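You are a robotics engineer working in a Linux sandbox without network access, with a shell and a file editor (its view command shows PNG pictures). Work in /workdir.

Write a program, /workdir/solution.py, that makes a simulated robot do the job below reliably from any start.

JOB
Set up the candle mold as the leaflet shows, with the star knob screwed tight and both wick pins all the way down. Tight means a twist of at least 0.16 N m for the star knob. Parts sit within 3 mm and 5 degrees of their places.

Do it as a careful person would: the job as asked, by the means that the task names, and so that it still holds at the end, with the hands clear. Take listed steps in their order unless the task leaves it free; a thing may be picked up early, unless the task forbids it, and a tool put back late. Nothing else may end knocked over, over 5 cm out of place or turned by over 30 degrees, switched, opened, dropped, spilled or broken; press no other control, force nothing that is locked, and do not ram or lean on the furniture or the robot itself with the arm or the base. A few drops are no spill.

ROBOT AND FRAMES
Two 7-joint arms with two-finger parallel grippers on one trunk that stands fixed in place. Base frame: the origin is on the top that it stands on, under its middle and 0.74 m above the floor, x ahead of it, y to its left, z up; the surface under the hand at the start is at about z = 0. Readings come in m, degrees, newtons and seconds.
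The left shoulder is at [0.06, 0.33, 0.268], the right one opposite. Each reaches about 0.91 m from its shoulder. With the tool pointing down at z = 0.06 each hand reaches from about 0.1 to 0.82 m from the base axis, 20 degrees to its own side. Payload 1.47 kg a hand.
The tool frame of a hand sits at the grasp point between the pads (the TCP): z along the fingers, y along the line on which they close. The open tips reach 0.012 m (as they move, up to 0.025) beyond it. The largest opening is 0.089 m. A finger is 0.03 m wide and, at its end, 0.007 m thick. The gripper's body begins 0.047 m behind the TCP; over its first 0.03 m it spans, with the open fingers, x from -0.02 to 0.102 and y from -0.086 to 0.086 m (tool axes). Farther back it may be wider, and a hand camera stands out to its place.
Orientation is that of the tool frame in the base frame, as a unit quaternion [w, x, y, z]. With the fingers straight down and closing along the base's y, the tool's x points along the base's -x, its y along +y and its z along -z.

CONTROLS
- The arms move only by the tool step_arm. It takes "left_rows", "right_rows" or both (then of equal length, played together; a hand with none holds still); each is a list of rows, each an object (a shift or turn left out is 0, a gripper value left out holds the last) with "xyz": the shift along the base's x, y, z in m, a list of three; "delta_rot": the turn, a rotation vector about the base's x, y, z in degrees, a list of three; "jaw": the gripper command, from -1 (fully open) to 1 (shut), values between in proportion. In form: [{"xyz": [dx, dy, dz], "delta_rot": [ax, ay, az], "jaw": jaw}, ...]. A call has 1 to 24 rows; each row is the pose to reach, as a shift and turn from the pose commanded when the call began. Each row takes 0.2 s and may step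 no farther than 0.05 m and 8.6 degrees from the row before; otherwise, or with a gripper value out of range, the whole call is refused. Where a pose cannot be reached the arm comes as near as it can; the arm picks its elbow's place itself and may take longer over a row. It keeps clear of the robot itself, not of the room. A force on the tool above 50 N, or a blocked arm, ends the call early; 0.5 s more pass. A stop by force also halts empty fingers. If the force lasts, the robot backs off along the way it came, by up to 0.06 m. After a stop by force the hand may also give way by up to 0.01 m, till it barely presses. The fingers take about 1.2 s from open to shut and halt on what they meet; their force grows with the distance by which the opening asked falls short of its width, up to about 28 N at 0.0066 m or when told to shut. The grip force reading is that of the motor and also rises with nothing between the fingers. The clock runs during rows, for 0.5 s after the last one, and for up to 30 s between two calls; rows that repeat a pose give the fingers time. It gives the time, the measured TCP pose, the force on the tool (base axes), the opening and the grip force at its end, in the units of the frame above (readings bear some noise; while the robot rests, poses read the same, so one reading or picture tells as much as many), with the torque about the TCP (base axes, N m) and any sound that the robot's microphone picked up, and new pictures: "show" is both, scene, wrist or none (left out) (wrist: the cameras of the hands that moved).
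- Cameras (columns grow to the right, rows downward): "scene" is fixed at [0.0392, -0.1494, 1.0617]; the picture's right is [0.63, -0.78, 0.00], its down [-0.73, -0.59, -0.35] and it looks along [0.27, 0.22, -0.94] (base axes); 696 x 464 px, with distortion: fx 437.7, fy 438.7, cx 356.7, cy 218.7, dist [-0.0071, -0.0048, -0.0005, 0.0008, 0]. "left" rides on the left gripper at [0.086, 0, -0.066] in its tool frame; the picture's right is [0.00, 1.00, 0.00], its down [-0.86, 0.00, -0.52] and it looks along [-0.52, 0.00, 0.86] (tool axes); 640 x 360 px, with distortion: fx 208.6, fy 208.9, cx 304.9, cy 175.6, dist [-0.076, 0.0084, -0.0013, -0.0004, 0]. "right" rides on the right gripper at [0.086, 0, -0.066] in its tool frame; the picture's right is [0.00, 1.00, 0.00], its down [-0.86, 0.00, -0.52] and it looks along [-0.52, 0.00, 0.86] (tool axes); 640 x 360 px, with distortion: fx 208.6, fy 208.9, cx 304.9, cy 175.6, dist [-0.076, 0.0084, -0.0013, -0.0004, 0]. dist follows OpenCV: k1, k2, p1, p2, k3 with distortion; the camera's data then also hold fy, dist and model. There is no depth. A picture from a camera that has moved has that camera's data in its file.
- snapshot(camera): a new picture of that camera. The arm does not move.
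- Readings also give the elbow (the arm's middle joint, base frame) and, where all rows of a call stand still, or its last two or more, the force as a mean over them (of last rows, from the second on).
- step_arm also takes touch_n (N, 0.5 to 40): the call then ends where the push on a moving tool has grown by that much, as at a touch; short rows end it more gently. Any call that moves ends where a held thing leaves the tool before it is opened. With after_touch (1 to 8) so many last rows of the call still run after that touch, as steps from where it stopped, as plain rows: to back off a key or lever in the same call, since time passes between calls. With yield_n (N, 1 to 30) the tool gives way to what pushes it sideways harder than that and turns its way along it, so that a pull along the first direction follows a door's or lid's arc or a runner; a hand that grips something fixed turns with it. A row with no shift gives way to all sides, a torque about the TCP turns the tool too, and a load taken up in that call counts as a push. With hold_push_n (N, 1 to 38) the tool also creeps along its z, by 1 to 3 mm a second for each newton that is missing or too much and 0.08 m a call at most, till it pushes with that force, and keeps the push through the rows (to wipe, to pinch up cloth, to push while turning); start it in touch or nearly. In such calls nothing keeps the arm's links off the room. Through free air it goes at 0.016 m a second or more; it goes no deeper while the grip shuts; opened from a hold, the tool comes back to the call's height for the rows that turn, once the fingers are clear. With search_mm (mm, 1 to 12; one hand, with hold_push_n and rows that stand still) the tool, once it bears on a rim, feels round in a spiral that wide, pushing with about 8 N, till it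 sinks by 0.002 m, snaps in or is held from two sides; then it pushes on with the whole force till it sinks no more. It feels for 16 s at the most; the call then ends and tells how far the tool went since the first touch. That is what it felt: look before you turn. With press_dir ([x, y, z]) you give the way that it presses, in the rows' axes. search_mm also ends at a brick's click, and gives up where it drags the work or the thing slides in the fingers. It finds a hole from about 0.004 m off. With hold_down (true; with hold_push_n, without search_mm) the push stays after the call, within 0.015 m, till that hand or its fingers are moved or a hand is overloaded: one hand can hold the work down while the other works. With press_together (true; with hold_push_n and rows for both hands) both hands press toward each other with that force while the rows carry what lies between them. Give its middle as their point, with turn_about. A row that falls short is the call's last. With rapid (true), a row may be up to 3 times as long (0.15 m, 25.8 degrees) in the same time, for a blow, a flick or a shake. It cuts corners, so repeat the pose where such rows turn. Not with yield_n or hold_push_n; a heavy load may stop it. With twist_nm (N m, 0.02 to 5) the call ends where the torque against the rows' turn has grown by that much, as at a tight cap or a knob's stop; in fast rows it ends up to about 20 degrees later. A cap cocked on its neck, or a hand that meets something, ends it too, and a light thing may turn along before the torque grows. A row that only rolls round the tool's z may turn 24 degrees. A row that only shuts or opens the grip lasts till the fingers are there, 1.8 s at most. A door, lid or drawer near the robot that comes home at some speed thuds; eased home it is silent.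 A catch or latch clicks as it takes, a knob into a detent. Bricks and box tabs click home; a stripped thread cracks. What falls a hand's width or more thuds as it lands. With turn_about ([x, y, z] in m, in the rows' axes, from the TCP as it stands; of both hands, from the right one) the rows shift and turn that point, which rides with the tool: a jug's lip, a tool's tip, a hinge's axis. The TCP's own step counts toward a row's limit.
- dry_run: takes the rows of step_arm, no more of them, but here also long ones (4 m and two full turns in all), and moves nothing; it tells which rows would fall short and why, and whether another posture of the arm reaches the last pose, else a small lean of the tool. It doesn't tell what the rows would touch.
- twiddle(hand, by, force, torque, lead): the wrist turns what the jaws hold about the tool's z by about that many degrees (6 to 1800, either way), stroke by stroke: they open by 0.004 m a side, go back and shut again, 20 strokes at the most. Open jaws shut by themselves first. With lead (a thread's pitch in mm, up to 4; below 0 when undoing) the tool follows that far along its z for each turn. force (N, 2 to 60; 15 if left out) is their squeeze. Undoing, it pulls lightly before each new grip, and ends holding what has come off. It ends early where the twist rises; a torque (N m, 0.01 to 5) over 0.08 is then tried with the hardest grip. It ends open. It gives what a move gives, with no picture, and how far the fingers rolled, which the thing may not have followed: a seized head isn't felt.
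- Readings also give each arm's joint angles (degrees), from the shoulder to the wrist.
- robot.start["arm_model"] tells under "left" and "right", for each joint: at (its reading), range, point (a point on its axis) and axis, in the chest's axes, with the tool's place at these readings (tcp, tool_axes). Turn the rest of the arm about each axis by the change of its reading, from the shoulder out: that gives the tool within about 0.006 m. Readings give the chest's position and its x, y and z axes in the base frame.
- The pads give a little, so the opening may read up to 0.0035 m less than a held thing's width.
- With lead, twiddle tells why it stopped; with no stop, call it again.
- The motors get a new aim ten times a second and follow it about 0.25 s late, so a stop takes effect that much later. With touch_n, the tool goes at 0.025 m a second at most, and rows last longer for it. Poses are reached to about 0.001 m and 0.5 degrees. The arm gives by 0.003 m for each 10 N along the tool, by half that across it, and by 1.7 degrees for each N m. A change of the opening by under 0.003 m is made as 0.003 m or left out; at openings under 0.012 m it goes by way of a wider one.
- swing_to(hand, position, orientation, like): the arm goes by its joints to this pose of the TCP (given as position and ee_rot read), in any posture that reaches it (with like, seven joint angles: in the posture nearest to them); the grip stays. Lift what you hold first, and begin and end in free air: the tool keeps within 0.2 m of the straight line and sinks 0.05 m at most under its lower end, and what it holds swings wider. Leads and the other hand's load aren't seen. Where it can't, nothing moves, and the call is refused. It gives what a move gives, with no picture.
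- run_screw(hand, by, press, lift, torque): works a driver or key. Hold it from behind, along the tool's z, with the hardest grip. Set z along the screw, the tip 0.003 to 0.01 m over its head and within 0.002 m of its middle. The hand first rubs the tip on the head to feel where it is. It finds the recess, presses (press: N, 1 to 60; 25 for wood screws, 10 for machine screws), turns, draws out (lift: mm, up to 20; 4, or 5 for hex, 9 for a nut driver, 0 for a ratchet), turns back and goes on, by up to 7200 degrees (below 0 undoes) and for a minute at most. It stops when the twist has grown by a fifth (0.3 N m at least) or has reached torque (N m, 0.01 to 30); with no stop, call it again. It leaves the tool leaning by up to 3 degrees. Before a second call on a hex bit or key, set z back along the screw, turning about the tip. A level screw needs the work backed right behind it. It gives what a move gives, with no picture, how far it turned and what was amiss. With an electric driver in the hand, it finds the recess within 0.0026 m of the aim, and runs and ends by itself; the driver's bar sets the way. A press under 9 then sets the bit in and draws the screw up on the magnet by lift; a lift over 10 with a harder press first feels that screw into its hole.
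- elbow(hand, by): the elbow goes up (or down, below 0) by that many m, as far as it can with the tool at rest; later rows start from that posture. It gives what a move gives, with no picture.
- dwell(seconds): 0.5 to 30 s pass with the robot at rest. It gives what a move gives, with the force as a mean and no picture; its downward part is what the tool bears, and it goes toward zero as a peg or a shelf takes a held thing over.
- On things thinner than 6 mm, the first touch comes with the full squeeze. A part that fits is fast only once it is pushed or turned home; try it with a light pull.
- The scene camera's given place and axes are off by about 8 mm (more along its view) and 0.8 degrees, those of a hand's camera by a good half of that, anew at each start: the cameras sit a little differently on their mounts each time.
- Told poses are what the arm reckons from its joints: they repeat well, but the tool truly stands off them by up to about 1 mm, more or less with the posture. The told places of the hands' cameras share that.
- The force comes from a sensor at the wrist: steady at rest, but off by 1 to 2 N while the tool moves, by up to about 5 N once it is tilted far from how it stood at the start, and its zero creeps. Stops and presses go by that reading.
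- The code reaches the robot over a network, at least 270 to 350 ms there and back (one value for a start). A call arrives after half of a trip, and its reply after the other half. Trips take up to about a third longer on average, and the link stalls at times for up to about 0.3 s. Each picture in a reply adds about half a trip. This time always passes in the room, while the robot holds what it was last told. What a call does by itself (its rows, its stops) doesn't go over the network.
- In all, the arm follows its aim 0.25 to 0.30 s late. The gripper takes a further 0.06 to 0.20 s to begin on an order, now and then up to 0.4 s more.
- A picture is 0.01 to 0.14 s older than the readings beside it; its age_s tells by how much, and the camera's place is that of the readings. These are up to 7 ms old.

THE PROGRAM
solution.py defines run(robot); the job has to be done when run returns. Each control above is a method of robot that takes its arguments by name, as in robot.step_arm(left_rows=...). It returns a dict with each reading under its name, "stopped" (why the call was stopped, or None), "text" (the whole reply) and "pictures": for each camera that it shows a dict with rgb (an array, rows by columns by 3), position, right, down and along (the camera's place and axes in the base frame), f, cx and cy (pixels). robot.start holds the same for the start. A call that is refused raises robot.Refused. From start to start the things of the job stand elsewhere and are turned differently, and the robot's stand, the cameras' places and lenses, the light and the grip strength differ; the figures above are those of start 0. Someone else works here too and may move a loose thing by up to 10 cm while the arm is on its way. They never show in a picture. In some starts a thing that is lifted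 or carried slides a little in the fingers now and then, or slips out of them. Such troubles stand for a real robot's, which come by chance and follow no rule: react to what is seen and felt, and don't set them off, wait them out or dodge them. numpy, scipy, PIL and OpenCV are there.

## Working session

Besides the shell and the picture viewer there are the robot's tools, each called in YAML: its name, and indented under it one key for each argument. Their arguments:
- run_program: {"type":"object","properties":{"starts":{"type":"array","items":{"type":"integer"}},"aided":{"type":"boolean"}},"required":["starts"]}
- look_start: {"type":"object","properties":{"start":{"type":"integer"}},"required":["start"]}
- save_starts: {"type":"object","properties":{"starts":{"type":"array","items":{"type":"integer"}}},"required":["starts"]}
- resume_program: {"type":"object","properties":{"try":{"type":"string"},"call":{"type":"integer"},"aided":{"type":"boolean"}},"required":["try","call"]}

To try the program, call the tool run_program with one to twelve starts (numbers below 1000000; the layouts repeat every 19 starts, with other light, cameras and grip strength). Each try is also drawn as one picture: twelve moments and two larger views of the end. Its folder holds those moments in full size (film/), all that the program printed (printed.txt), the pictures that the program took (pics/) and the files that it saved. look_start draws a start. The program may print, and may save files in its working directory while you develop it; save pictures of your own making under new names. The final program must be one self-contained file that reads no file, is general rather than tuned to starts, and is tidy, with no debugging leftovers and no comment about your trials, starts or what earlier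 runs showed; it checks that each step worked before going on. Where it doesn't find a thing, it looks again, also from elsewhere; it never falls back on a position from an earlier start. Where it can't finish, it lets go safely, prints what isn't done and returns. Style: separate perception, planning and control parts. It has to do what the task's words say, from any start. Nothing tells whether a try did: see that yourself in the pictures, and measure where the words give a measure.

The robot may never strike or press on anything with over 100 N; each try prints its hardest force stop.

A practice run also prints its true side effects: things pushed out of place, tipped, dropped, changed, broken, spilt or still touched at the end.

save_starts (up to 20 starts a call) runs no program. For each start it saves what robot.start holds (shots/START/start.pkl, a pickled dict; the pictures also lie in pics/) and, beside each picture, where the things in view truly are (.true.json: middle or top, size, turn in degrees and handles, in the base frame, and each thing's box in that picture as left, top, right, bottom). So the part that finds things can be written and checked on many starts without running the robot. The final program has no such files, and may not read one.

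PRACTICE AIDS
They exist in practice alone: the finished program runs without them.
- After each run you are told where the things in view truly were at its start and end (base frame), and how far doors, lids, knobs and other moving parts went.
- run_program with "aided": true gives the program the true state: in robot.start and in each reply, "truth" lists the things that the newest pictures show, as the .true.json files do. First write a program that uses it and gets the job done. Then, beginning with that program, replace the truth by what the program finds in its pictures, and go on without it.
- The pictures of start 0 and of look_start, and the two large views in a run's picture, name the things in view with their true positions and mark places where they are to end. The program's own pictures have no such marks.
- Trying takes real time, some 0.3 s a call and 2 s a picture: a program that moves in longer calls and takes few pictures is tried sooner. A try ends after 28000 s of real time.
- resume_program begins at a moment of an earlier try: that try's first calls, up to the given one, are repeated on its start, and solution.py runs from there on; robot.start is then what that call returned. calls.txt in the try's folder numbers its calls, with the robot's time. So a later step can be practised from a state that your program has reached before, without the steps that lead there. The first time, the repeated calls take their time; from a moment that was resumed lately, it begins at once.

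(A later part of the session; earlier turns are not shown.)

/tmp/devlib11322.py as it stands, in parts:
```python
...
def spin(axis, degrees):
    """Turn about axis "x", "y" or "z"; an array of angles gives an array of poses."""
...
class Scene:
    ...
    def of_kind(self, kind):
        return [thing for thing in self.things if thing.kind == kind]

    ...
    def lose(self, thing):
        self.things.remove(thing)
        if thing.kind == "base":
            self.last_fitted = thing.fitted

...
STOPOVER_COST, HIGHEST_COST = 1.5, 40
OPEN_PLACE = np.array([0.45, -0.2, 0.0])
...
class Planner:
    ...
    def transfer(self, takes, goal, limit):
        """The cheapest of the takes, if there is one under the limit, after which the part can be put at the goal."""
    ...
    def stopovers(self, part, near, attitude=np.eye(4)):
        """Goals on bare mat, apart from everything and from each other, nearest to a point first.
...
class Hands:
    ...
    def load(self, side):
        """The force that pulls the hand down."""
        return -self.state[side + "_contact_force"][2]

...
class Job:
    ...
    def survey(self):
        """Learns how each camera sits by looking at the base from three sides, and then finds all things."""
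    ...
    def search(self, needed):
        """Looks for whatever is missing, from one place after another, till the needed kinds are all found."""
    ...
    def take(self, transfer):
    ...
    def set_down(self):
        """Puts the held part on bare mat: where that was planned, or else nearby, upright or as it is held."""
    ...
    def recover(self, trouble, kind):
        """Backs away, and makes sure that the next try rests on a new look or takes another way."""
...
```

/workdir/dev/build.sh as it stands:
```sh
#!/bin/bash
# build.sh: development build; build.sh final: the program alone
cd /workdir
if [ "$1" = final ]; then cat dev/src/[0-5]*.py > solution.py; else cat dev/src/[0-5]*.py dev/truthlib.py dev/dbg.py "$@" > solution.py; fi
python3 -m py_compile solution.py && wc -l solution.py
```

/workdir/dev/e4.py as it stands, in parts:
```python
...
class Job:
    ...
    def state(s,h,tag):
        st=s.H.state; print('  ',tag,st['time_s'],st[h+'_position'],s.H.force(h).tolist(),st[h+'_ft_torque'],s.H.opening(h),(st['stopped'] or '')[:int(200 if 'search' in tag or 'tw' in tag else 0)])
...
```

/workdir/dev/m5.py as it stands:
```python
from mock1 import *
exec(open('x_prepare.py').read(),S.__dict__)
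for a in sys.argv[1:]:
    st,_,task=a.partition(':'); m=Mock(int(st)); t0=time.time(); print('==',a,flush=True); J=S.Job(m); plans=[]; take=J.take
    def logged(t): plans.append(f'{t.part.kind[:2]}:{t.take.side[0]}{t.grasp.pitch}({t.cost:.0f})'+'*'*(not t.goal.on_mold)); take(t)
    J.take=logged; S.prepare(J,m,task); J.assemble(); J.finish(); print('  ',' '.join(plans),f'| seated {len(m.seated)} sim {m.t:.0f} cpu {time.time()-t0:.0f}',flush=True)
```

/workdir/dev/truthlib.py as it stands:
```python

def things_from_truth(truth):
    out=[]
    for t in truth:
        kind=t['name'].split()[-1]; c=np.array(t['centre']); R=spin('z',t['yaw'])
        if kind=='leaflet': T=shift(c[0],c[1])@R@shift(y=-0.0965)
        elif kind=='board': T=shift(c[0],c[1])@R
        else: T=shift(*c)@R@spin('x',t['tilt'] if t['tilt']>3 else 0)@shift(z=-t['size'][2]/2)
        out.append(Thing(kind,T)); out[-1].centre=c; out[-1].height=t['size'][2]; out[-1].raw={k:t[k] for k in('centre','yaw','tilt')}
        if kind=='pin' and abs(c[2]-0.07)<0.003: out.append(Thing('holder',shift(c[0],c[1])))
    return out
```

```bash
cd /workdir; ls shots | tr '\n' ' '; python3 - <<'E'
import pickle
for s in range(100,113):
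    d=pickle.load(open(f'shots/{s}/start.pkl','rb'))
    print(s,s%19,d['left_position'],d['right_position'],[round(d['pictures'][c]['f'],2) for c in d['pictures']])
E
```

```text
0 1 10 100 101 102 103 104 105 106 108 109 11 110 111 112 113 114 115 116 117 118 119 13 14 15 16 17 18 19 2 20 21 22 23 24 25 26 27 28 29 3 30 32 33 34 35 36 37 38 4 44 5 6 7 8 9 100 5 [0.3986, 0.2339, 0.3171] [0.3612, -0.1514, 0.3573] [645.9, 208.6, 208.6]
101 6 [0.4328, 0.164, 0.272] [0.3527, -0.1709, 0.3342] [645.9, 208.6, 208.6]
102 7 [0.4091, 0.2171, 0.2929] [0.3759, -0.1095, 0.369] [645.9, 208.6, 208.6]
103 8 [0.4744, 0.3816, 0.2805] [0.4969, -0.112, 0.2761] [645.9, 208.6, 208.6]
104 9 [0.3572, 0.1601, 0.3274] [0.6653, -0.3306, 0.2164] [584.7, 208.6, 208.6]
105 10 [0.3854, 0.2555, 0.3538] [0.382, -0.0882, 0.295] [635.1, 208.6, 208.6]
106 11 [0.3711, 0.1243, 0.3019] [0.4233, -0.2598, 0.2789] [645.9, 208.6, 208.6]Traceback (most recent call last):
  File "<stdin>", line 3, in <module>
FileNotFoundError: [Errno 2] No such file or directory: 'shots/107/start.pkl'
```

```bash
cd /workdir/dev; python3 - <<'E'
import pickle
T={100:'yoke90',102:'yoke90',104:'yoke90',101:'yoke180',103:'yoke180',111:'yoke180',105:'seal180',106:'seal180',110:'seal180',108:'knob180',109:'knob180',112:'pin'}
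D=[]
for s,t in T.items():
    d=pickle.load(open(f'/workdir/shots/{s}/start.pkl','rb')); D.append((list(d['left_position'])+list(d['right_position']),t))
open('x_prepare.py','w').write('''

# ---- practice only: lays a part down awkwardly before the job begins
TASKS = %r
def lay(job, kind, attitude):
    P = job.planner
    for _ in range(4):
        try:
            if not job.scene.of_kind(kind) and not job.hold: job.search((kind,))
            if not job.hold:
                t = None
                for fine in (1, 3):
                    for part in job.scene.of_kind(kind):
                        takes = P.takes(part, fineness=fine)
                        for stop in itertools.islice(P.stopovers(part, OPEN_PLACE + (0, 0.15, 0), attitude), 5):
                            t = t or P.transfer(takes, replace(stop, free_turn=180), HIGHEST_COST)
                if not t: print('prepare: no plan'); return False
                job.trying = (kind, t.take.side, t.grasp.pitch); job.take(t)
            job.set_down(); return True
        except Trouble as e:
            print('prepare:', e); job.recover(e, kind)
def prepare(job, spy, task=None):
    here = np.r_[job.hands.state['left_position'], job.hands.state['right_position']]
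    task = task or min(TASKS, key=lambda t: np.linalg.norm(here - t[0]))[1]
    for _ in range(3):
        try: job.survey(); break
        except Trouble as e: print('prepare:', e)
    kind = task.rstrip('0123456789')
    for att in dict(yoke90=[spin('y', 90), spin('x', 90)], yoke180=[spin('y', 90), spin('x', 180)], seal180=[spin('y', 122)],
                    knob180=[spin('y', 88) @ spin('z', 30), spin('y', 180)], pin=[spin('y', 87)])[task]:
        if not lay(job, kind, att): break
    if kind == 'yoke':
        for t in job.scene.of_kind('yoke'): job.scene.lose(t)
    job.planner.setbacks.clear()
    print('prepared', task)
''' % D)
E
export OMP_NUM_THREADS=1
(timeout 550 python3 m5.py 5:yoke90 6:yoke180 10:seal180 > /tmp/ma.txt 2>&1 &) ; timeout 550 python3 m5.py 13:knob180 17:pin 7:yoke90 > /tmp/mb.txt 2>&1; sleep 5; cat /tmp/ma.txt /tmp/mb.txt
```

```text
== 5:yoke90
   [left tilted 90]
   [left tilted 90]
prepared yoke90
   [left tilted 90]
   [left tilted 90]
The mold is set up.
   yo:r30(12)* yo:l-135(14)* se:l10(2) se:l10(3) tu:l0(1) tu:l20(2) yo:r-30(12)* yo:r-60(10)* yo:l30(7) kn:l0(1) pi:l0(1) pi:l0(1) | seated 8 sim 571 cpu 205
== 6:yoke180
   [left tilted 90]
   [left tilted 180]
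prepared yoke180
   [left tilted 90]
The mold is set up.
   yo:r30(11)* yo:l-120(8)* se:r0(2) se:l0(3) tu:l0(1) tu:l20(2) yo:r-150(15)* yo:r30(5) kn:l10(4)* kn:r0(1) pi:r0(1) pi:l0(1) | seated 8 sim 605 cpu 123
== 10:seal180
== 13:knob180
prepare: no plan
prepared knob180
   [left tilted 54]
The mold is set up.
   se:r0(2) se:l0(2) tu:l0(1) tu:l10(1) yo:l0(2) kn:r105(9)* kn:r0(6) pi:r0(1) pi:l0(1) | seated 8 sim 490 cpu 52
== 17:pin
   [left tilted 87]
prepared pin
   !! collision move right -6.9 mm at t=517
   !! collision move right -5.5 mm at t=519
   !! collision move right -5.5 mm at t=521
The mold is set up.
   pi:r-30(6)* se:r0(2) se:l0(2) tu:l0(0) tu:r-40(5) yo:r0(2) kn:r10(4)* kn:l0(1) pi:l0(1) pi:r-45(9) | seated 8 sim 527 cpu 206
== 7:yoke90
   [left tilted 90]
   [left tilted 90]
prepared yoke90
   [left tilted 90]
The mold is set up.
   yo:r30(12)* yo:r-30(12)* se:l10(5) se:l-15(8) tu:l0(1) tu:r10(1) yo:r-30(11)* yo:r-30(6) kn:l0(1) pi:r0(1) pi:r0(1) | seated 8 sim 563 cpu 228
```

```bash
cd /workdir/dev; cat /tmp/ma.txt | tail -5; ps aux | grep m5.py | head; ./build.sh dev/x_prepare.py
```

```text
prepared yoke180
   [left tilted 90]
The mold is set up.
   yo:r30(11)* yo:l-120(8)* se:r0(2) se:l0(3) tu:l0(1) tu:l20(2) yo:r-150(15)* yo:r30(5) kn:l10(4)* kn:r0(1) pi:r0(1) pi:l0(1) | seated 8 sim 605 cpu 123
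== 10:seal180
agent    11486  0.0  0.0   7696  3264 ?        S    04:53   0:00 timeout 550 python3 m5.py 5:yoke90 6:yoke180 10:seal180
agent    11628  0.0  0.0   4320  2696 ?        S    05:02   0:00 grep m5.py
2296 solution.py
```

run_program:
  starts: [100,101,102,103,104,105,106,108,109,110,111,112]

```text
start 100: the program ran to its end; ended at 906 s after 363 calls; force stops 0; side effects: none; picture: runs/025_start100/film.png
truly, at the start (base frame, m): mold base middle [0.52, 0.053, 0.062], turned -177.0 degrees; mold seal middle [0.683, 0.095, 0.018], turned 180.0 degrees; mold tube middle [0.77, 0.035, 0.052], turned 180.0 degrees; wick pin middle [0.681, 0.027, 0.07], turned 180.0 degrees; mold seal middle [0.317, 0.095, 0.018], turned 180.0 degrees; mold tube middle [0.224, 0.114, 0.052], turned 38.0 degrees; wick pin middle [0.319, 0.027, 0.07], turned 180.0 degrees; mold yoke middle [0.725, -0.032, 0.018], turned 180.0 degrees; star knob middle [0.243, -0.039, 0.021], turned -128.0 degrees; candle mold leaflet middle [0.581, -0.221, 0.133], turned 169.0 degrees; star knob board middle [0.275, 0.04, 0.025], turned 180.0 degrees
truly, at the end (base frame, m): mold base middle [0.506, 0.135, 0.062], turned -174.0 degrees; mold tube middle [0.552, 0.139, 0.062], turned -175.0 degrees; wick pin middle [0.462, 0.13, 0.08], turned 108.0 degrees; mold seal middle [0.551, 0.14, 0.019], turned -19.0 degrees; mold tube middle [0.462, 0.13, 0.062], turned 165.0 degrees; wick pin middle [0.551, 0.14, 0.08], turned 136.0 degrees; mold yoke middle [0.507, 0.134, 0.108], turned -174.0 degrees; star knob middle [0.506, 0.135, 0.128], turned 114.0 degrees
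prepare: the views of the base do not agree
prepare: the views of the base do not agree
prepare: the views of the base do not agree
prepare: no plan
prepared yoke90
At the seal: the views of the base do not agree.
At the seal: the views of the base do not agree.
At the seal: the left arm was stopped on its way: stopped (left hand): the held thing left the tool; the commanded pose is now the measured one.
At the seal: things at the base are not as they were.
At the seal: things at the seal are not as they were.
The mold is set up.
se:l0 se:l0 se:l-10 se:r-120* se:l-120* se:l0 tu:l0 tu:l20 yo:r15 kn:l0 pi:l0 pi:l0 cpu 164

start 101: the program ran to its end; ended at 734 s after 296 calls; force stops 0; side effects: none; picture: runs/025_start101/film.png
truly, at the start (base frame, m): mold base middle [0.517, -0.05, 0.062], turned -5.0 degrees; mold seal middle [0.317, -0.095, 0.018], turned 0.0 degrees; mold tube middle [0.23, -0.035, 0.052], turned 0.0 degrees; wick pin middle [0.319, -0.027, 0.07], turned 0.0 degrees; mold seal middle [0.719, -0.111, 0.018], turned -151.0 degrees; mold tube middle [0.792, 0.02, 0.052], turned 162.0 degrees; wick pin middle [0.69, -0.036, 0.07], turned 9.0 degrees; mold yoke middle [0.275, 0.032, 0.018], turned 0.0 degrees; star knob middle [0.725, 0.026, 0.021], turned 9.0 degrees; candle mold leaflet middle [0.606, 0.357, 0.133], turned 83.0 degrees; yoke board middle [0.275, -0.04, 0.025], turned 0.0 degrees; lantern post middle [0.456, 0.325, -0.136], turned 0.0 degrees; lantern post middle [0.404, 0.325, -0.136], turned 0.0 degrees; lantern post middle [0.508, 0.325, -0.136], turned 0.0 degrees; star knob board middle [0.735, -0.041, 0.025], turned 9.0 degrees; lantern post middle [0.352, 0.325, -0.136], turned 0.0 degrees
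truly, at the end (base frame, m): mold base middle [0.517, -0.05, 0.062], turned -5.0 degrees; mold seal middle [0.473, -0.046, 0.019], turned 41.0 degrees; mold tube middle [0.474, -0.047, 0.062], turned -26.0 degrees; wick pin middle [0.473, -0.046, 0.08], turned 43.0 degrees; mold seal middle [0.562, -0.054, 0.019], turned -60.0 degrees; mold tube middle [0.562, -0.054, 0.062], turned -174.0 degrees; wick pin middle [0.562, -0.055, 0.08], turned 52.0 degrees; mold yoke middle [0.518, -0.051, 0.108], turned -5.0 degrees; star knob middle [0.517, -0.05, 0.128], turned -8.0 degrees
prepared yoke180
The mold is set up.
yo:r30* yo:l-120* se:r0 se:r10 tu:l0 tu:l20 yo:r-150* yo:r0 kn:l10* kn:r0 pi:l0 pi:r0 cpu 90

start 102: the program ran to its end; ended at 917 s after 298 calls; force stops 0; side effects: none; picture: runs/025_start102/film.png
truly, at the start (base frame, m): mold base middle [0.25, 0.12, 0.062], turned -63.0 degrees; mold seal middle [0.205, 0.283, 0.018], turned -90.0 degrees; mold tube middle [0.265, 0.37, 0.052], turned -90.0 degrees; wick pin middle [0.273, 0.281, 0.07], turned -90.0 degrees; mold seal middle [0.177, -0.169, 0.018], turned -154.0 degrees; mold tube middle [0.252, -0.175, 0.052], turned 81.0 degrees; wick pin middle [0.271, -0.081, 0.07], turned -90.0 degrees; mold yoke middle [0.332, 0.325, 0.018], turned -90.0 degrees; star knob middle [0.224, -0.094, 0.021], turned -164.0 degrees; candle mold leaflet middle [0.505, 0.151, 0.133], turned -83.0 degrees; yoke board middle [0.26, 0.325, 0.025], turned -90.0 degrees; star knob board middle [0.26, -0.125, 0.025], turned -90.0 degrees
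truly, at the end (base frame, m): mold base middle [0.25, 0.119, 0.062], turned -62.0 degrees; mold seal middle [0.229, 0.159, 0.019], turned -164.0 degrees; mold tube middle [0.229, 0.159, 0.062], turned -5.0 degrees; wick pin middle [0.229, 0.159, 0.08], turned -164.0 degrees; mold seal middle [0.271, 0.08, 0.019], turned 165.0 degrees; mold tube middle [0.27, 0.08, 0.062], turned 52.0 degrees; wick pin middle [0.271, 0.08, 0.08], turned 4.0 degrees; mold yoke middle [0.25, 0.12, 0.108], turned -62.0 degrees; star knob middle [0.25, 0.119, 0.128], turned 149.0 degrees
prepared yoke90
At the tube: the tube slipped out.
At the tube: things at the tube are not as they were.
At the tube: things at the tube are not as they were.
At the tube: things at the tube are not as they were.
At the tube: no way was found to take the tube.
The mold is set up.
yo:r30* yo:r-30* se:l10 se:l0 tu:l0 tu:r10 tu:l-30 tu:r90* tu:l-20 tu:l-30 yo:r-30* yo:r-30 kn:l0 pi:l0 pi:r0 cpu 492

start 103: the program ran to its end; ended at 681 s after 247 calls; force stops 0; side effects: none; picture: runs/025_start103/film.png
truly, at the start (base frame, m): mold base middle [0.25, 0.118, 0.062], turned -73.0 degrees; mold seal middle [0.205, 0.283, 0.018], turned -90.0 degrees; mold tube middle [0.265, 0.37, 0.052], turned -90.0 degrees; wick pin middle [0.273, 0.281, 0.07], turned -90.0 degrees; mold seal middle [0.163, -0.13, 0.018], turned 144.0 degrees; mold tube middle [0.377, -0.259, 0.024], turned -147.0 degrees; wick pin middle [0.271, -0.081, 0.07], turned -90.0 degrees; mold yoke middle [0.332, 0.325, 0.018], turned -90.0 degrees; star knob middle [0.34, -0.111, 0.021], turned -33.0 degrees; candle mold leaflet middle [0.505, -0.004, 0.133], turned -91.0 degrees; yoke board middle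 [0.26, 0.325, 0.025], turned -90.0 degrees; star knob board middle [0.26, -0.125, 0.025], turned -90.0 degrees
truly, at the end (base frame, m): mold base middle [0.249, 0.118, 0.062], turned -74.0 degrees; mold seal middle [0.261, 0.075, 0.019], turned -164.0 degrees; mold tube middle [0.236, 0.161, 0.062], turned -100.0 degrees; wick pin middle [0.236, 0.161, 0.08], turned -176.0 degrees; mold seal middle [0.237, 0.161, 0.019], turned 85.0 degrees; mold tube middle [0.261, 0.075, 0.062], turned -16.0 degrees; wick pin middle [0.261, 0.075, 0.08], turned -36.0 degrees; mold yoke middle [0.248, 0.118, 0.108], turned -74.0 degrees; star knob middle [0.249, 0.118, 0.128], turned -101.0 degrees
prepare: no plan
prepared yoke180
At the knob: things at the knob are not as they were.
The mold is set up.
yo:r30* se:l0 se:l-15 tu:r10 tu:r-30 yo:r30 kn:l0 kn:l0 pi:r0 pi:l0 cpu 215

start 104: the program ran to its end; ended at 743 s after 292 calls; force stops 0; side effects: none; picture: runs/025_start104/film.png
truly, at the start (base frame, m): mold base middle [0.488, -0.04, 0.062], turned -27.0 degrees; mold seal middle [0.317, -0.095, 0.018], turned 0.0 degrees; mold tube middle [0.23, -0.035, 0.052], turned 0.0 degrees; wick pin middle [0.319, -0.027, 0.07], turned 0.0 degrees; mold seal middle [0.683, -0.095, 0.018], turned 0.0 degrees; mold tube middle [0.805, 0.018, 0.052], turned -86.0 degrees; wick pin middle [0.681, -0.027, 0.07], turned 0.0 degrees; mold yoke middle [0.275, 0.032, 0.018], turned 0.0 degrees; star knob middle [0.725, 0.028, 0.021], turned 0.0 degrees; candle mold leaflet middle [0.549, 0.199, 0.133], turned -9.0 degrees; star knob board middle [0.725, -0.04, 0.025], turned 0.0 degrees; yoke board middle [0.275, -0.04, 0.025], turned 0.0 degrees
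truly, at the end (base frame, m): mold base middle [0.488, -0.04, 0.062], turned -27.0 degrees; mold seal middle [0.448, -0.019, 0.019], turned 34.0 degrees; mold tube middle [0.448, -0.019, 0.062], turned -27.0 degrees; wick pin middle [0.528, -0.061, 0.08], turned 7.0 degrees; mold seal middle [0.529, -0.06, 0.019], turned 91.0 degrees; mold tube middle [0.529, -0.06, 0.062], turned -125.0 degrees; wick pin middle [0.448, -0.02, 0.08], turned 93.0 degrees; mold yoke middle [0.488, -0.041, 0.108], turned 153.0 degrees; star knob middle [0.488, -0.04, 0.128], turned -117.0 degrees
prepared yoke90
The mold is set up.
yo:r30* yo:r-30* se:l0 se:r0 tu:l0 tu:l30 yo:r-30* yo:r30 kn:l10* kn:r0 pi:r0 pi:l0 cpu 111

start 105: the program ran to its end; ended at 847 s after 305 calls; force stops 0; side effects: none; picture: runs/025_start105/film.png
truly, at the start (base frame, m): mold base middle [0.26, 0.125, 0.062], turned -113.0 degrees; mold seal middle [0.205, 0.283, 0.018], turned -90.0 degrees; mold tube middle [0.265, 0.37, 0.052], turned -90.0 degrees; wick pin middle [0.273, 0.281, 0.07], turned -90.0 degrees; mold seal middle [0.363, -0.201, 0.016], turned 103.0 degrees; mold tube middle [0.247, -0.267, 0.024], turned -179.0 degrees; wick pin middle [0.271, -0.081, 0.07], turned -90.0 degrees; mold yoke middle [0.332, 0.325, 0.018], turned -90.0 degrees; star knob middle [0.169, -0.191, 0.021], turned 149.0 degrees; candle mold leaflet middle [0.518, 0.163, 0.133], turned -89.0 degrees; star knob board middle [0.26, -0.125, 0.025], turned -90.0 degrees; yoke board middle [0.26, 0.325, 0.025], turned -90.0 degrees
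truly, at the end (base frame, m): mold base middle [0.259, 0.125, 0.062], turned -114.0 degrees; mold seal middle [0.241, 0.085, 0.019], turned -108.0 degrees; mold tube middle [0.241, 0.085, 0.062], turned -93.0 degrees; wick pin middle [0.241, 0.085, 0.08], turned -80.0 degrees; mold seal middle [0.277, 0.166, 0.019], turned 31.0 degrees; mold tube middle [0.277, 0.167, 0.062], turned 76.0 degrees; wick pin middle [0.277, 0.167, 0.08], turned -48.0 degrees; mold yoke middle [0.259, 0.126, 0.108], turned -114.0 degrees; star knob middle [0.259, 0.125, 0.128], turned 53.0 degrees
prepared seal180
At the seal: things at the seal are not as they were.
At the seal: things at the seal are not as they were.
At the knob: no free way was found for the right arm.
At the knob: no free way was found for the right arm.
The mold is set up.
se:l75* se:l-30 se:r-120* se:r60* se:r-120* se:r10 tu:r10 tu:r-30 yo:r0 kn:r0 kn:l0 pi:r0 pi:l0 cpu 283

start 106: the program ran to its end; ended at 842 s after 303 calls; force stops 0; side effects: none; picture: runs/025_start106/film.png
truly, at the start (base frame, m): mold base middle [0.482, -0.049, 0.062], turned 1.0 degrees; mold seal middle [0.317, -0.095, 0.018], turned 0.0 degrees; mold tube middle [0.23, -0.035, 0.052], turned 0.0 degrees; wick pin middle [0.319, -0.027, 0.07], turned 0.0 degrees; mold seal middle [0.727, -0.124, 0.018], turned 59.0 degrees; mold tube middle [0.743, -0.033, 0.052], turned 50.0 degrees; wick pin middle [0.681, -0.029, 0.07], turned 0.0 degrees; mold yoke middle [0.275, 0.032, 0.018], turned 0.0 degrees; star knob middle [0.762, 0.043, 0.021], turned 101.0 degrees; candle mold leaflet middle [0.599, 0.2, 0.133], turned 4.0 degrees; yoke board middle [0.275, -0.04, 0.025], turned 0.0 degrees
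truly, at the end (base frame, m): mold base middle [0.482, -0.049, 0.062], turned 1.0 degrees; mold seal middle [0.527, -0.048, 0.019], turned -118.0 degrees; mold tube middle [0.527, -0.048, 0.062], turned 39.0 degrees; wick pin middle [0.437, -0.05, 0.08], turned 49.0 degrees; mold seal middle [0.437, -0.05, 0.019], turned 82.0 degrees; mold tube middle [0.437, -0.05, 0.062], turned 54.0 degrees; wick pin middle [0.527, -0.048, 0.08], turned 37.0 degrees; mold yoke middle [0.482, -0.049, 0.108], turned 1.0 degrees; star knob middle [0.482, -0.049, 0.128], turned 48.0 degrees
The seal does not show well in the hand.
prepared seal180
At the seal: no free way was found for the right arm.
At the seal: no free way was found for the right arm.
At the seal: things at the seal are not as they were.
At the seal: things at the seal are not as they were.
The mold is set up.
se:l70* se:l0 se:l-120* se:r-15 se:r-30 se:r60 se:r60 se:r0 tu:l0 tu:r10 yo:r0 kn:l10* kn:l0 pi:r0 pi:l0 cpu 267

start 108: the program ran to its end; ended at 617 s after 258 calls; force stops 0; side effects: none; picture: runs/025_start108/film.png
truly, at the start (base frame, m): mold base middle [0.487, -0.044, 0.062], turned -22.0 degrees; mold seal middle [0.317, -0.095, 0.018], turned 0.0 degrees; mold tube middle [0.23, -0.035, 0.052], turned 0.0 degrees; wick pin middle [0.319, -0.027, 0.07], turned 0.0 degrees; mold seal middle [0.708, -0.127, 0.018], turned 100.0 degrees; mold tube middle [0.711, 0.034, 0.052], turned 6.0 degrees; wick pin middle [0.681, -0.029, 0.07], turned 0.0 degrees; mold yoke middle [0.275, 0.032, 0.018], turned 0.0 degrees; star knob middle [0.822, 0.026, 0.014], turned 127.0 degrees; candle mold leaflet middle [0.581, 0.185, 0.133], turned 0.0 degrees; yoke board middle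 [0.275, -0.04, 0.025], turned 0.0 degrees; star knob board middle [0.725, -0.04, 0.025], turned 0.0 degrees
truly, at the end (base frame, m): mold base middle [0.487, -0.044, 0.062], turned -22.0 degrees; mold seal middle [0.446, -0.028, 0.019], turned 29.0 degrees; mold tube middle [0.529, -0.061, 0.062], turned 30.0 degrees; wick pin middle [0.529, -0.062, 0.08], turned 36.0 degrees; mold seal middle [0.529, -0.061, 0.019], turned -108.0 degrees; mold tube middle [0.446, -0.028, 0.062], turned 51.0 degrees; wick pin middle [0.446, -0.028, 0.08], turned 38.0 degrees; mold yoke middle [0.488, -0.045, 0.108], turned -22.0 degrees; star knob middle [0.487, -0.044, 0.128], turned -155.0 degrees
prepare: no plan
prepared knob180
The mold is set up.
se:l0 se:r0 tu:l0 tu:l0 yo:l0 kn:r105* kn:l-20* kn:l0 pi:r0 pi:l0 cpu 61

start 109: the program ran to its end; ended at 706 s after 256 calls; force stops 0; side effects: none; picture: runs/025_start109/film.png
truly, at the start (base frame, m): mold base middle [0.251, 0.115, 0.062], turned -73.0 degrees; mold seal middle [0.205, 0.283, 0.018], turned -90.0 degrees; mold tube middle [0.265, 0.37, 0.052], turned -90.0 degrees; wick pin middle [0.273, 0.281, 0.07], turned -90.0 degrees; mold seal middle [0.158, -0.104, 0.016], turned -31.0 degrees; mold tube middle [0.418, -0.203, 0.024], turned -100.0 degrees; wick pin middle [0.271, -0.081, 0.07], turned -90.0 degrees; mold yoke middle [0.332, 0.325, 0.018], turned -90.0 degrees; star knob middle [0.265, -0.193, 0.021], turned -7.0 degrees; candle mold leaflet middle [0.492, 0.151, 0.133], turned -85.0 degrees; yoke board middle [0.26, 0.325, 0.025], turned -90.0 degrees; star knob board middle [0.26, -0.125, 0.025], turned -90.0 degrees
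truly, at the end (base frame, m): mold base middle [0.257, 0.118, 0.062], turned -71.0 degrees; mold seal middle [0.242, 0.161, 0.019], turned 42.0 degrees; mold tube middle [0.271, 0.076, 0.062], turned -75.0 degrees; wick pin middle [0.271, 0.076, 0.08], turned -6.0 degrees; mold seal middle [0.271, 0.076, 0.019], turned 71.0 degrees; mold tube middle [0.242, 0.161, 0.062], turned -144.0 degrees; wick pin middle [0.242, 0.161, 0.08], turned -29.0 degrees; mold yoke middle [0.256, 0.118, 0.108], turned -72.0 degrees; star knob middle [0.257, 0.118, 0.128], turned 110.0 degrees
prepare: no plan
prepared knob180
The mold is set up.
kn:r-20* se:l0 se:r-30 tu:r10 tu:r-30 yo:r0 kn:r-20* kn:l0 pi:r0 pi:r0 cpu 142

start 110: the program ran to its end; ended at 745 s after 266 calls; force stops 0; side effects: none; picture: runs/025_start110/film.png
truly, at the start (base frame, m): mold base middle [0.25, 0.124, 0.062], turned -84.0 degrees; mold seal middle [0.205, 0.283, 0.018], turned -90.0 degrees; mold tube middle [0.265, 0.37, 0.052], turned -90.0 degrees; wick pin middle [0.273, 0.281, 0.07], turned -90.0 degrees; mold seal middle [0.156, -0.143, 0.016], turned -137.0 degrees; mold tube middle [0.338, -0.263, 0.024], turned 3.0 degrees; wick pin middle [0.271, -0.081, 0.07], turned -90.0 degrees; mold yoke middle [0.332, 0.325, 0.018], turned -90.0 degrees; star knob middle [0.261, -0.199, 0.021], turned -120.0 degrees; candle mold leaflet middle [0.497, 0.131, 0.133], turned -89.0 degrees; star knob board middle [0.26, -0.125, 0.025], turned -90.0 degrees; yoke board middle [0.26, 0.325, 0.025], turned -90.0 degrees
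truly, at the end (base frame, m): mold base middle [0.248, 0.125, 0.062], turned -85.0 degrees; mold seal middle [0.244, 0.17, 0.019], turned -53.0 degrees; mold tube middle [0.252, 0.081, 0.062], turned -107.0 degrees; wick pin middle [0.244, 0.17, 0.08], turned -45.0 degrees; mold seal middle [0.252, 0.08, 0.019], turned 68.0 degrees; mold tube middle [0.244, 0.169, 0.062], turned -118.0 degrees; wick pin middle [0.253, 0.08, 0.08], turned -6.0 degrees; mold yoke middle [0.248, 0.125, 0.108], turned -85.0 degrees; star knob middle [0.248, 0.125, 0.128], turned -158.0 degrees
prepared seal180
At the seal: things at the seal are not as they were.
At the seal: things at the seal are not as they were.
The mold is set up.
se:r65* se:l10 se:r-120* se:l-30* se:r0 se:r0 tu:r10 tu:r-30 yo:r0 kn:l0 pi:l0 pi:r0 cpu 274

start 111: the program ran to its end; ended at 760 s after 286 calls; force stops 0; side effects: none; picture: runs/025_start111/film.png
truly, at the start (base frame, m): mold base middle [0.492, 0.036, 0.062], turned -178.0 degrees; mold seal middle [0.683, 0.095, 0.018], turned 180.0 degrees; mold tube middle [0.77, 0.035, 0.052], turned 180.0 degrees; wick pin middle [0.681, 0.027, 0.07], turned 180.0 degrees; mold seal middle [0.297, 0.144, 0.015], turned 101.0 degrees; mold tube middle [0.263, 0.054, 0.052], turned 125.0 degrees; wick pin middle [0.319, 0.029, 0.07], turned -180.0 degrees; mold yoke middle [0.725, -0.032, 0.018], turned 180.0 degrees; star knob middle [0.203, -0.026, 0.021], turned -68.0 degrees; candle mold leaflet middle [0.606, -0.19, 0.133], turned 176.0 degrees; star knob board middle [0.275, 0.04, 0.025], turned 180.0 degrees
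truly, at the end (base frame, m): mold base middle [0.492, 0.036, 0.062], turned -179.0 degrees; mold seal middle [0.447, 0.035, 0.019], turned 62.0 degrees; mold tube middle [0.537, 0.037, 0.062], turned 179.0 degrees; wick pin middle [0.448, 0.035, 0.08], turned -118.0 degrees; mold seal middle [0.537, 0.037, 0.019], turned 164.0 degrees; mold tube middle [0.447, 0.035, 0.062], turned 131.0 degrees; wick pin middle [0.538, 0.037, 0.08], turned -119.0 degrees; mold yoke middle [0.492, 0.036, 0.108], turned 1.0 degrees; star knob middle [0.492, 0.036, 0.128], turned -84.0 degrees
prepare: things at the yoke are not as they were
prepared yoke180
The mold is set up.
yo:r30* yo:r30* yo:r-110* se:l0 se:r10 tu:l0 tu:l20 yo:r150* yo:r30 kn:l0 pi:l0 pi:l0 cpu 212

start 112: the program ran to its end; ended at 767 s after 333 calls; force stops 0; side effects: none; picture: runs/025_start112/film.png
truly, at the start (base frame, m): mold base middle [0.475, -0.052, 0.062], turned -2.0 degrees; mold seal middle [0.317, -0.095, 0.018], turned 0.0 degrees; mold tube middle [0.23, -0.035, 0.052], turned 0.0 degrees; wick pin middle [0.319, -0.027, 0.07], turned 0.0 degrees; mold seal middle [0.683, -0.095, 0.018], turned 0.0 degrees; mold tube middle [0.874, -0.002, 0.024], turned -85.0 degrees; wick pin middle [0.681, -0.027, 0.07], turned 0.0 degrees; mold yoke middle [0.275, 0.032, 0.018], turned 0.0 degrees; star knob middle [0.75, -0.069, 0.021], turned -73.0 degrees; candle mold leaflet middle [0.551, 0.185, 0.133], turned 4.0 degrees; yoke board middle [0.275, -0.04, 0.025], turned 0.0 degrees
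truly, at the end (base frame, m): mold base middle [0.475, -0.052, 0.062], turned -2.0 degrees; mold seal middle [0.52, -0.054, 0.019], turned -123.0 degrees; mold tube middle [0.43, -0.051, 0.062], turned 50.0 degrees; wick pin middle [0.431, -0.05, 0.08], turned 51.0 degrees; mold seal middle [0.43, -0.051, 0.019], turned -54.0 degrees; mold tube middle [0.52, -0.054, 0.062], turned -69.0 degrees; wick pin middle [0.52, -0.053, 0.08], turned 42.0 degrees; mold yoke middle [0.475, -0.052, 0.108], turned -2.0 degrees; star knob middle [0.475, -0.052, 0.128], turned 119.0 degrees
prepared pin
At the tube: things at the tube are not as they were.
At the tube: things at the base are not as they were.
At the tube: things at the base are not as they were.
At the pin: the pin does not sit in its place.
The mold is set up.
pi:r60* se:r0 se:l0 tu:l0 tu:r-40 tu:r-40 yo:r0 kn:r10* kn:r0 pi:l0 pi:r0 pi:r-90* pi:l-90* pi:l-90* pi:r-60 cpu 162
```

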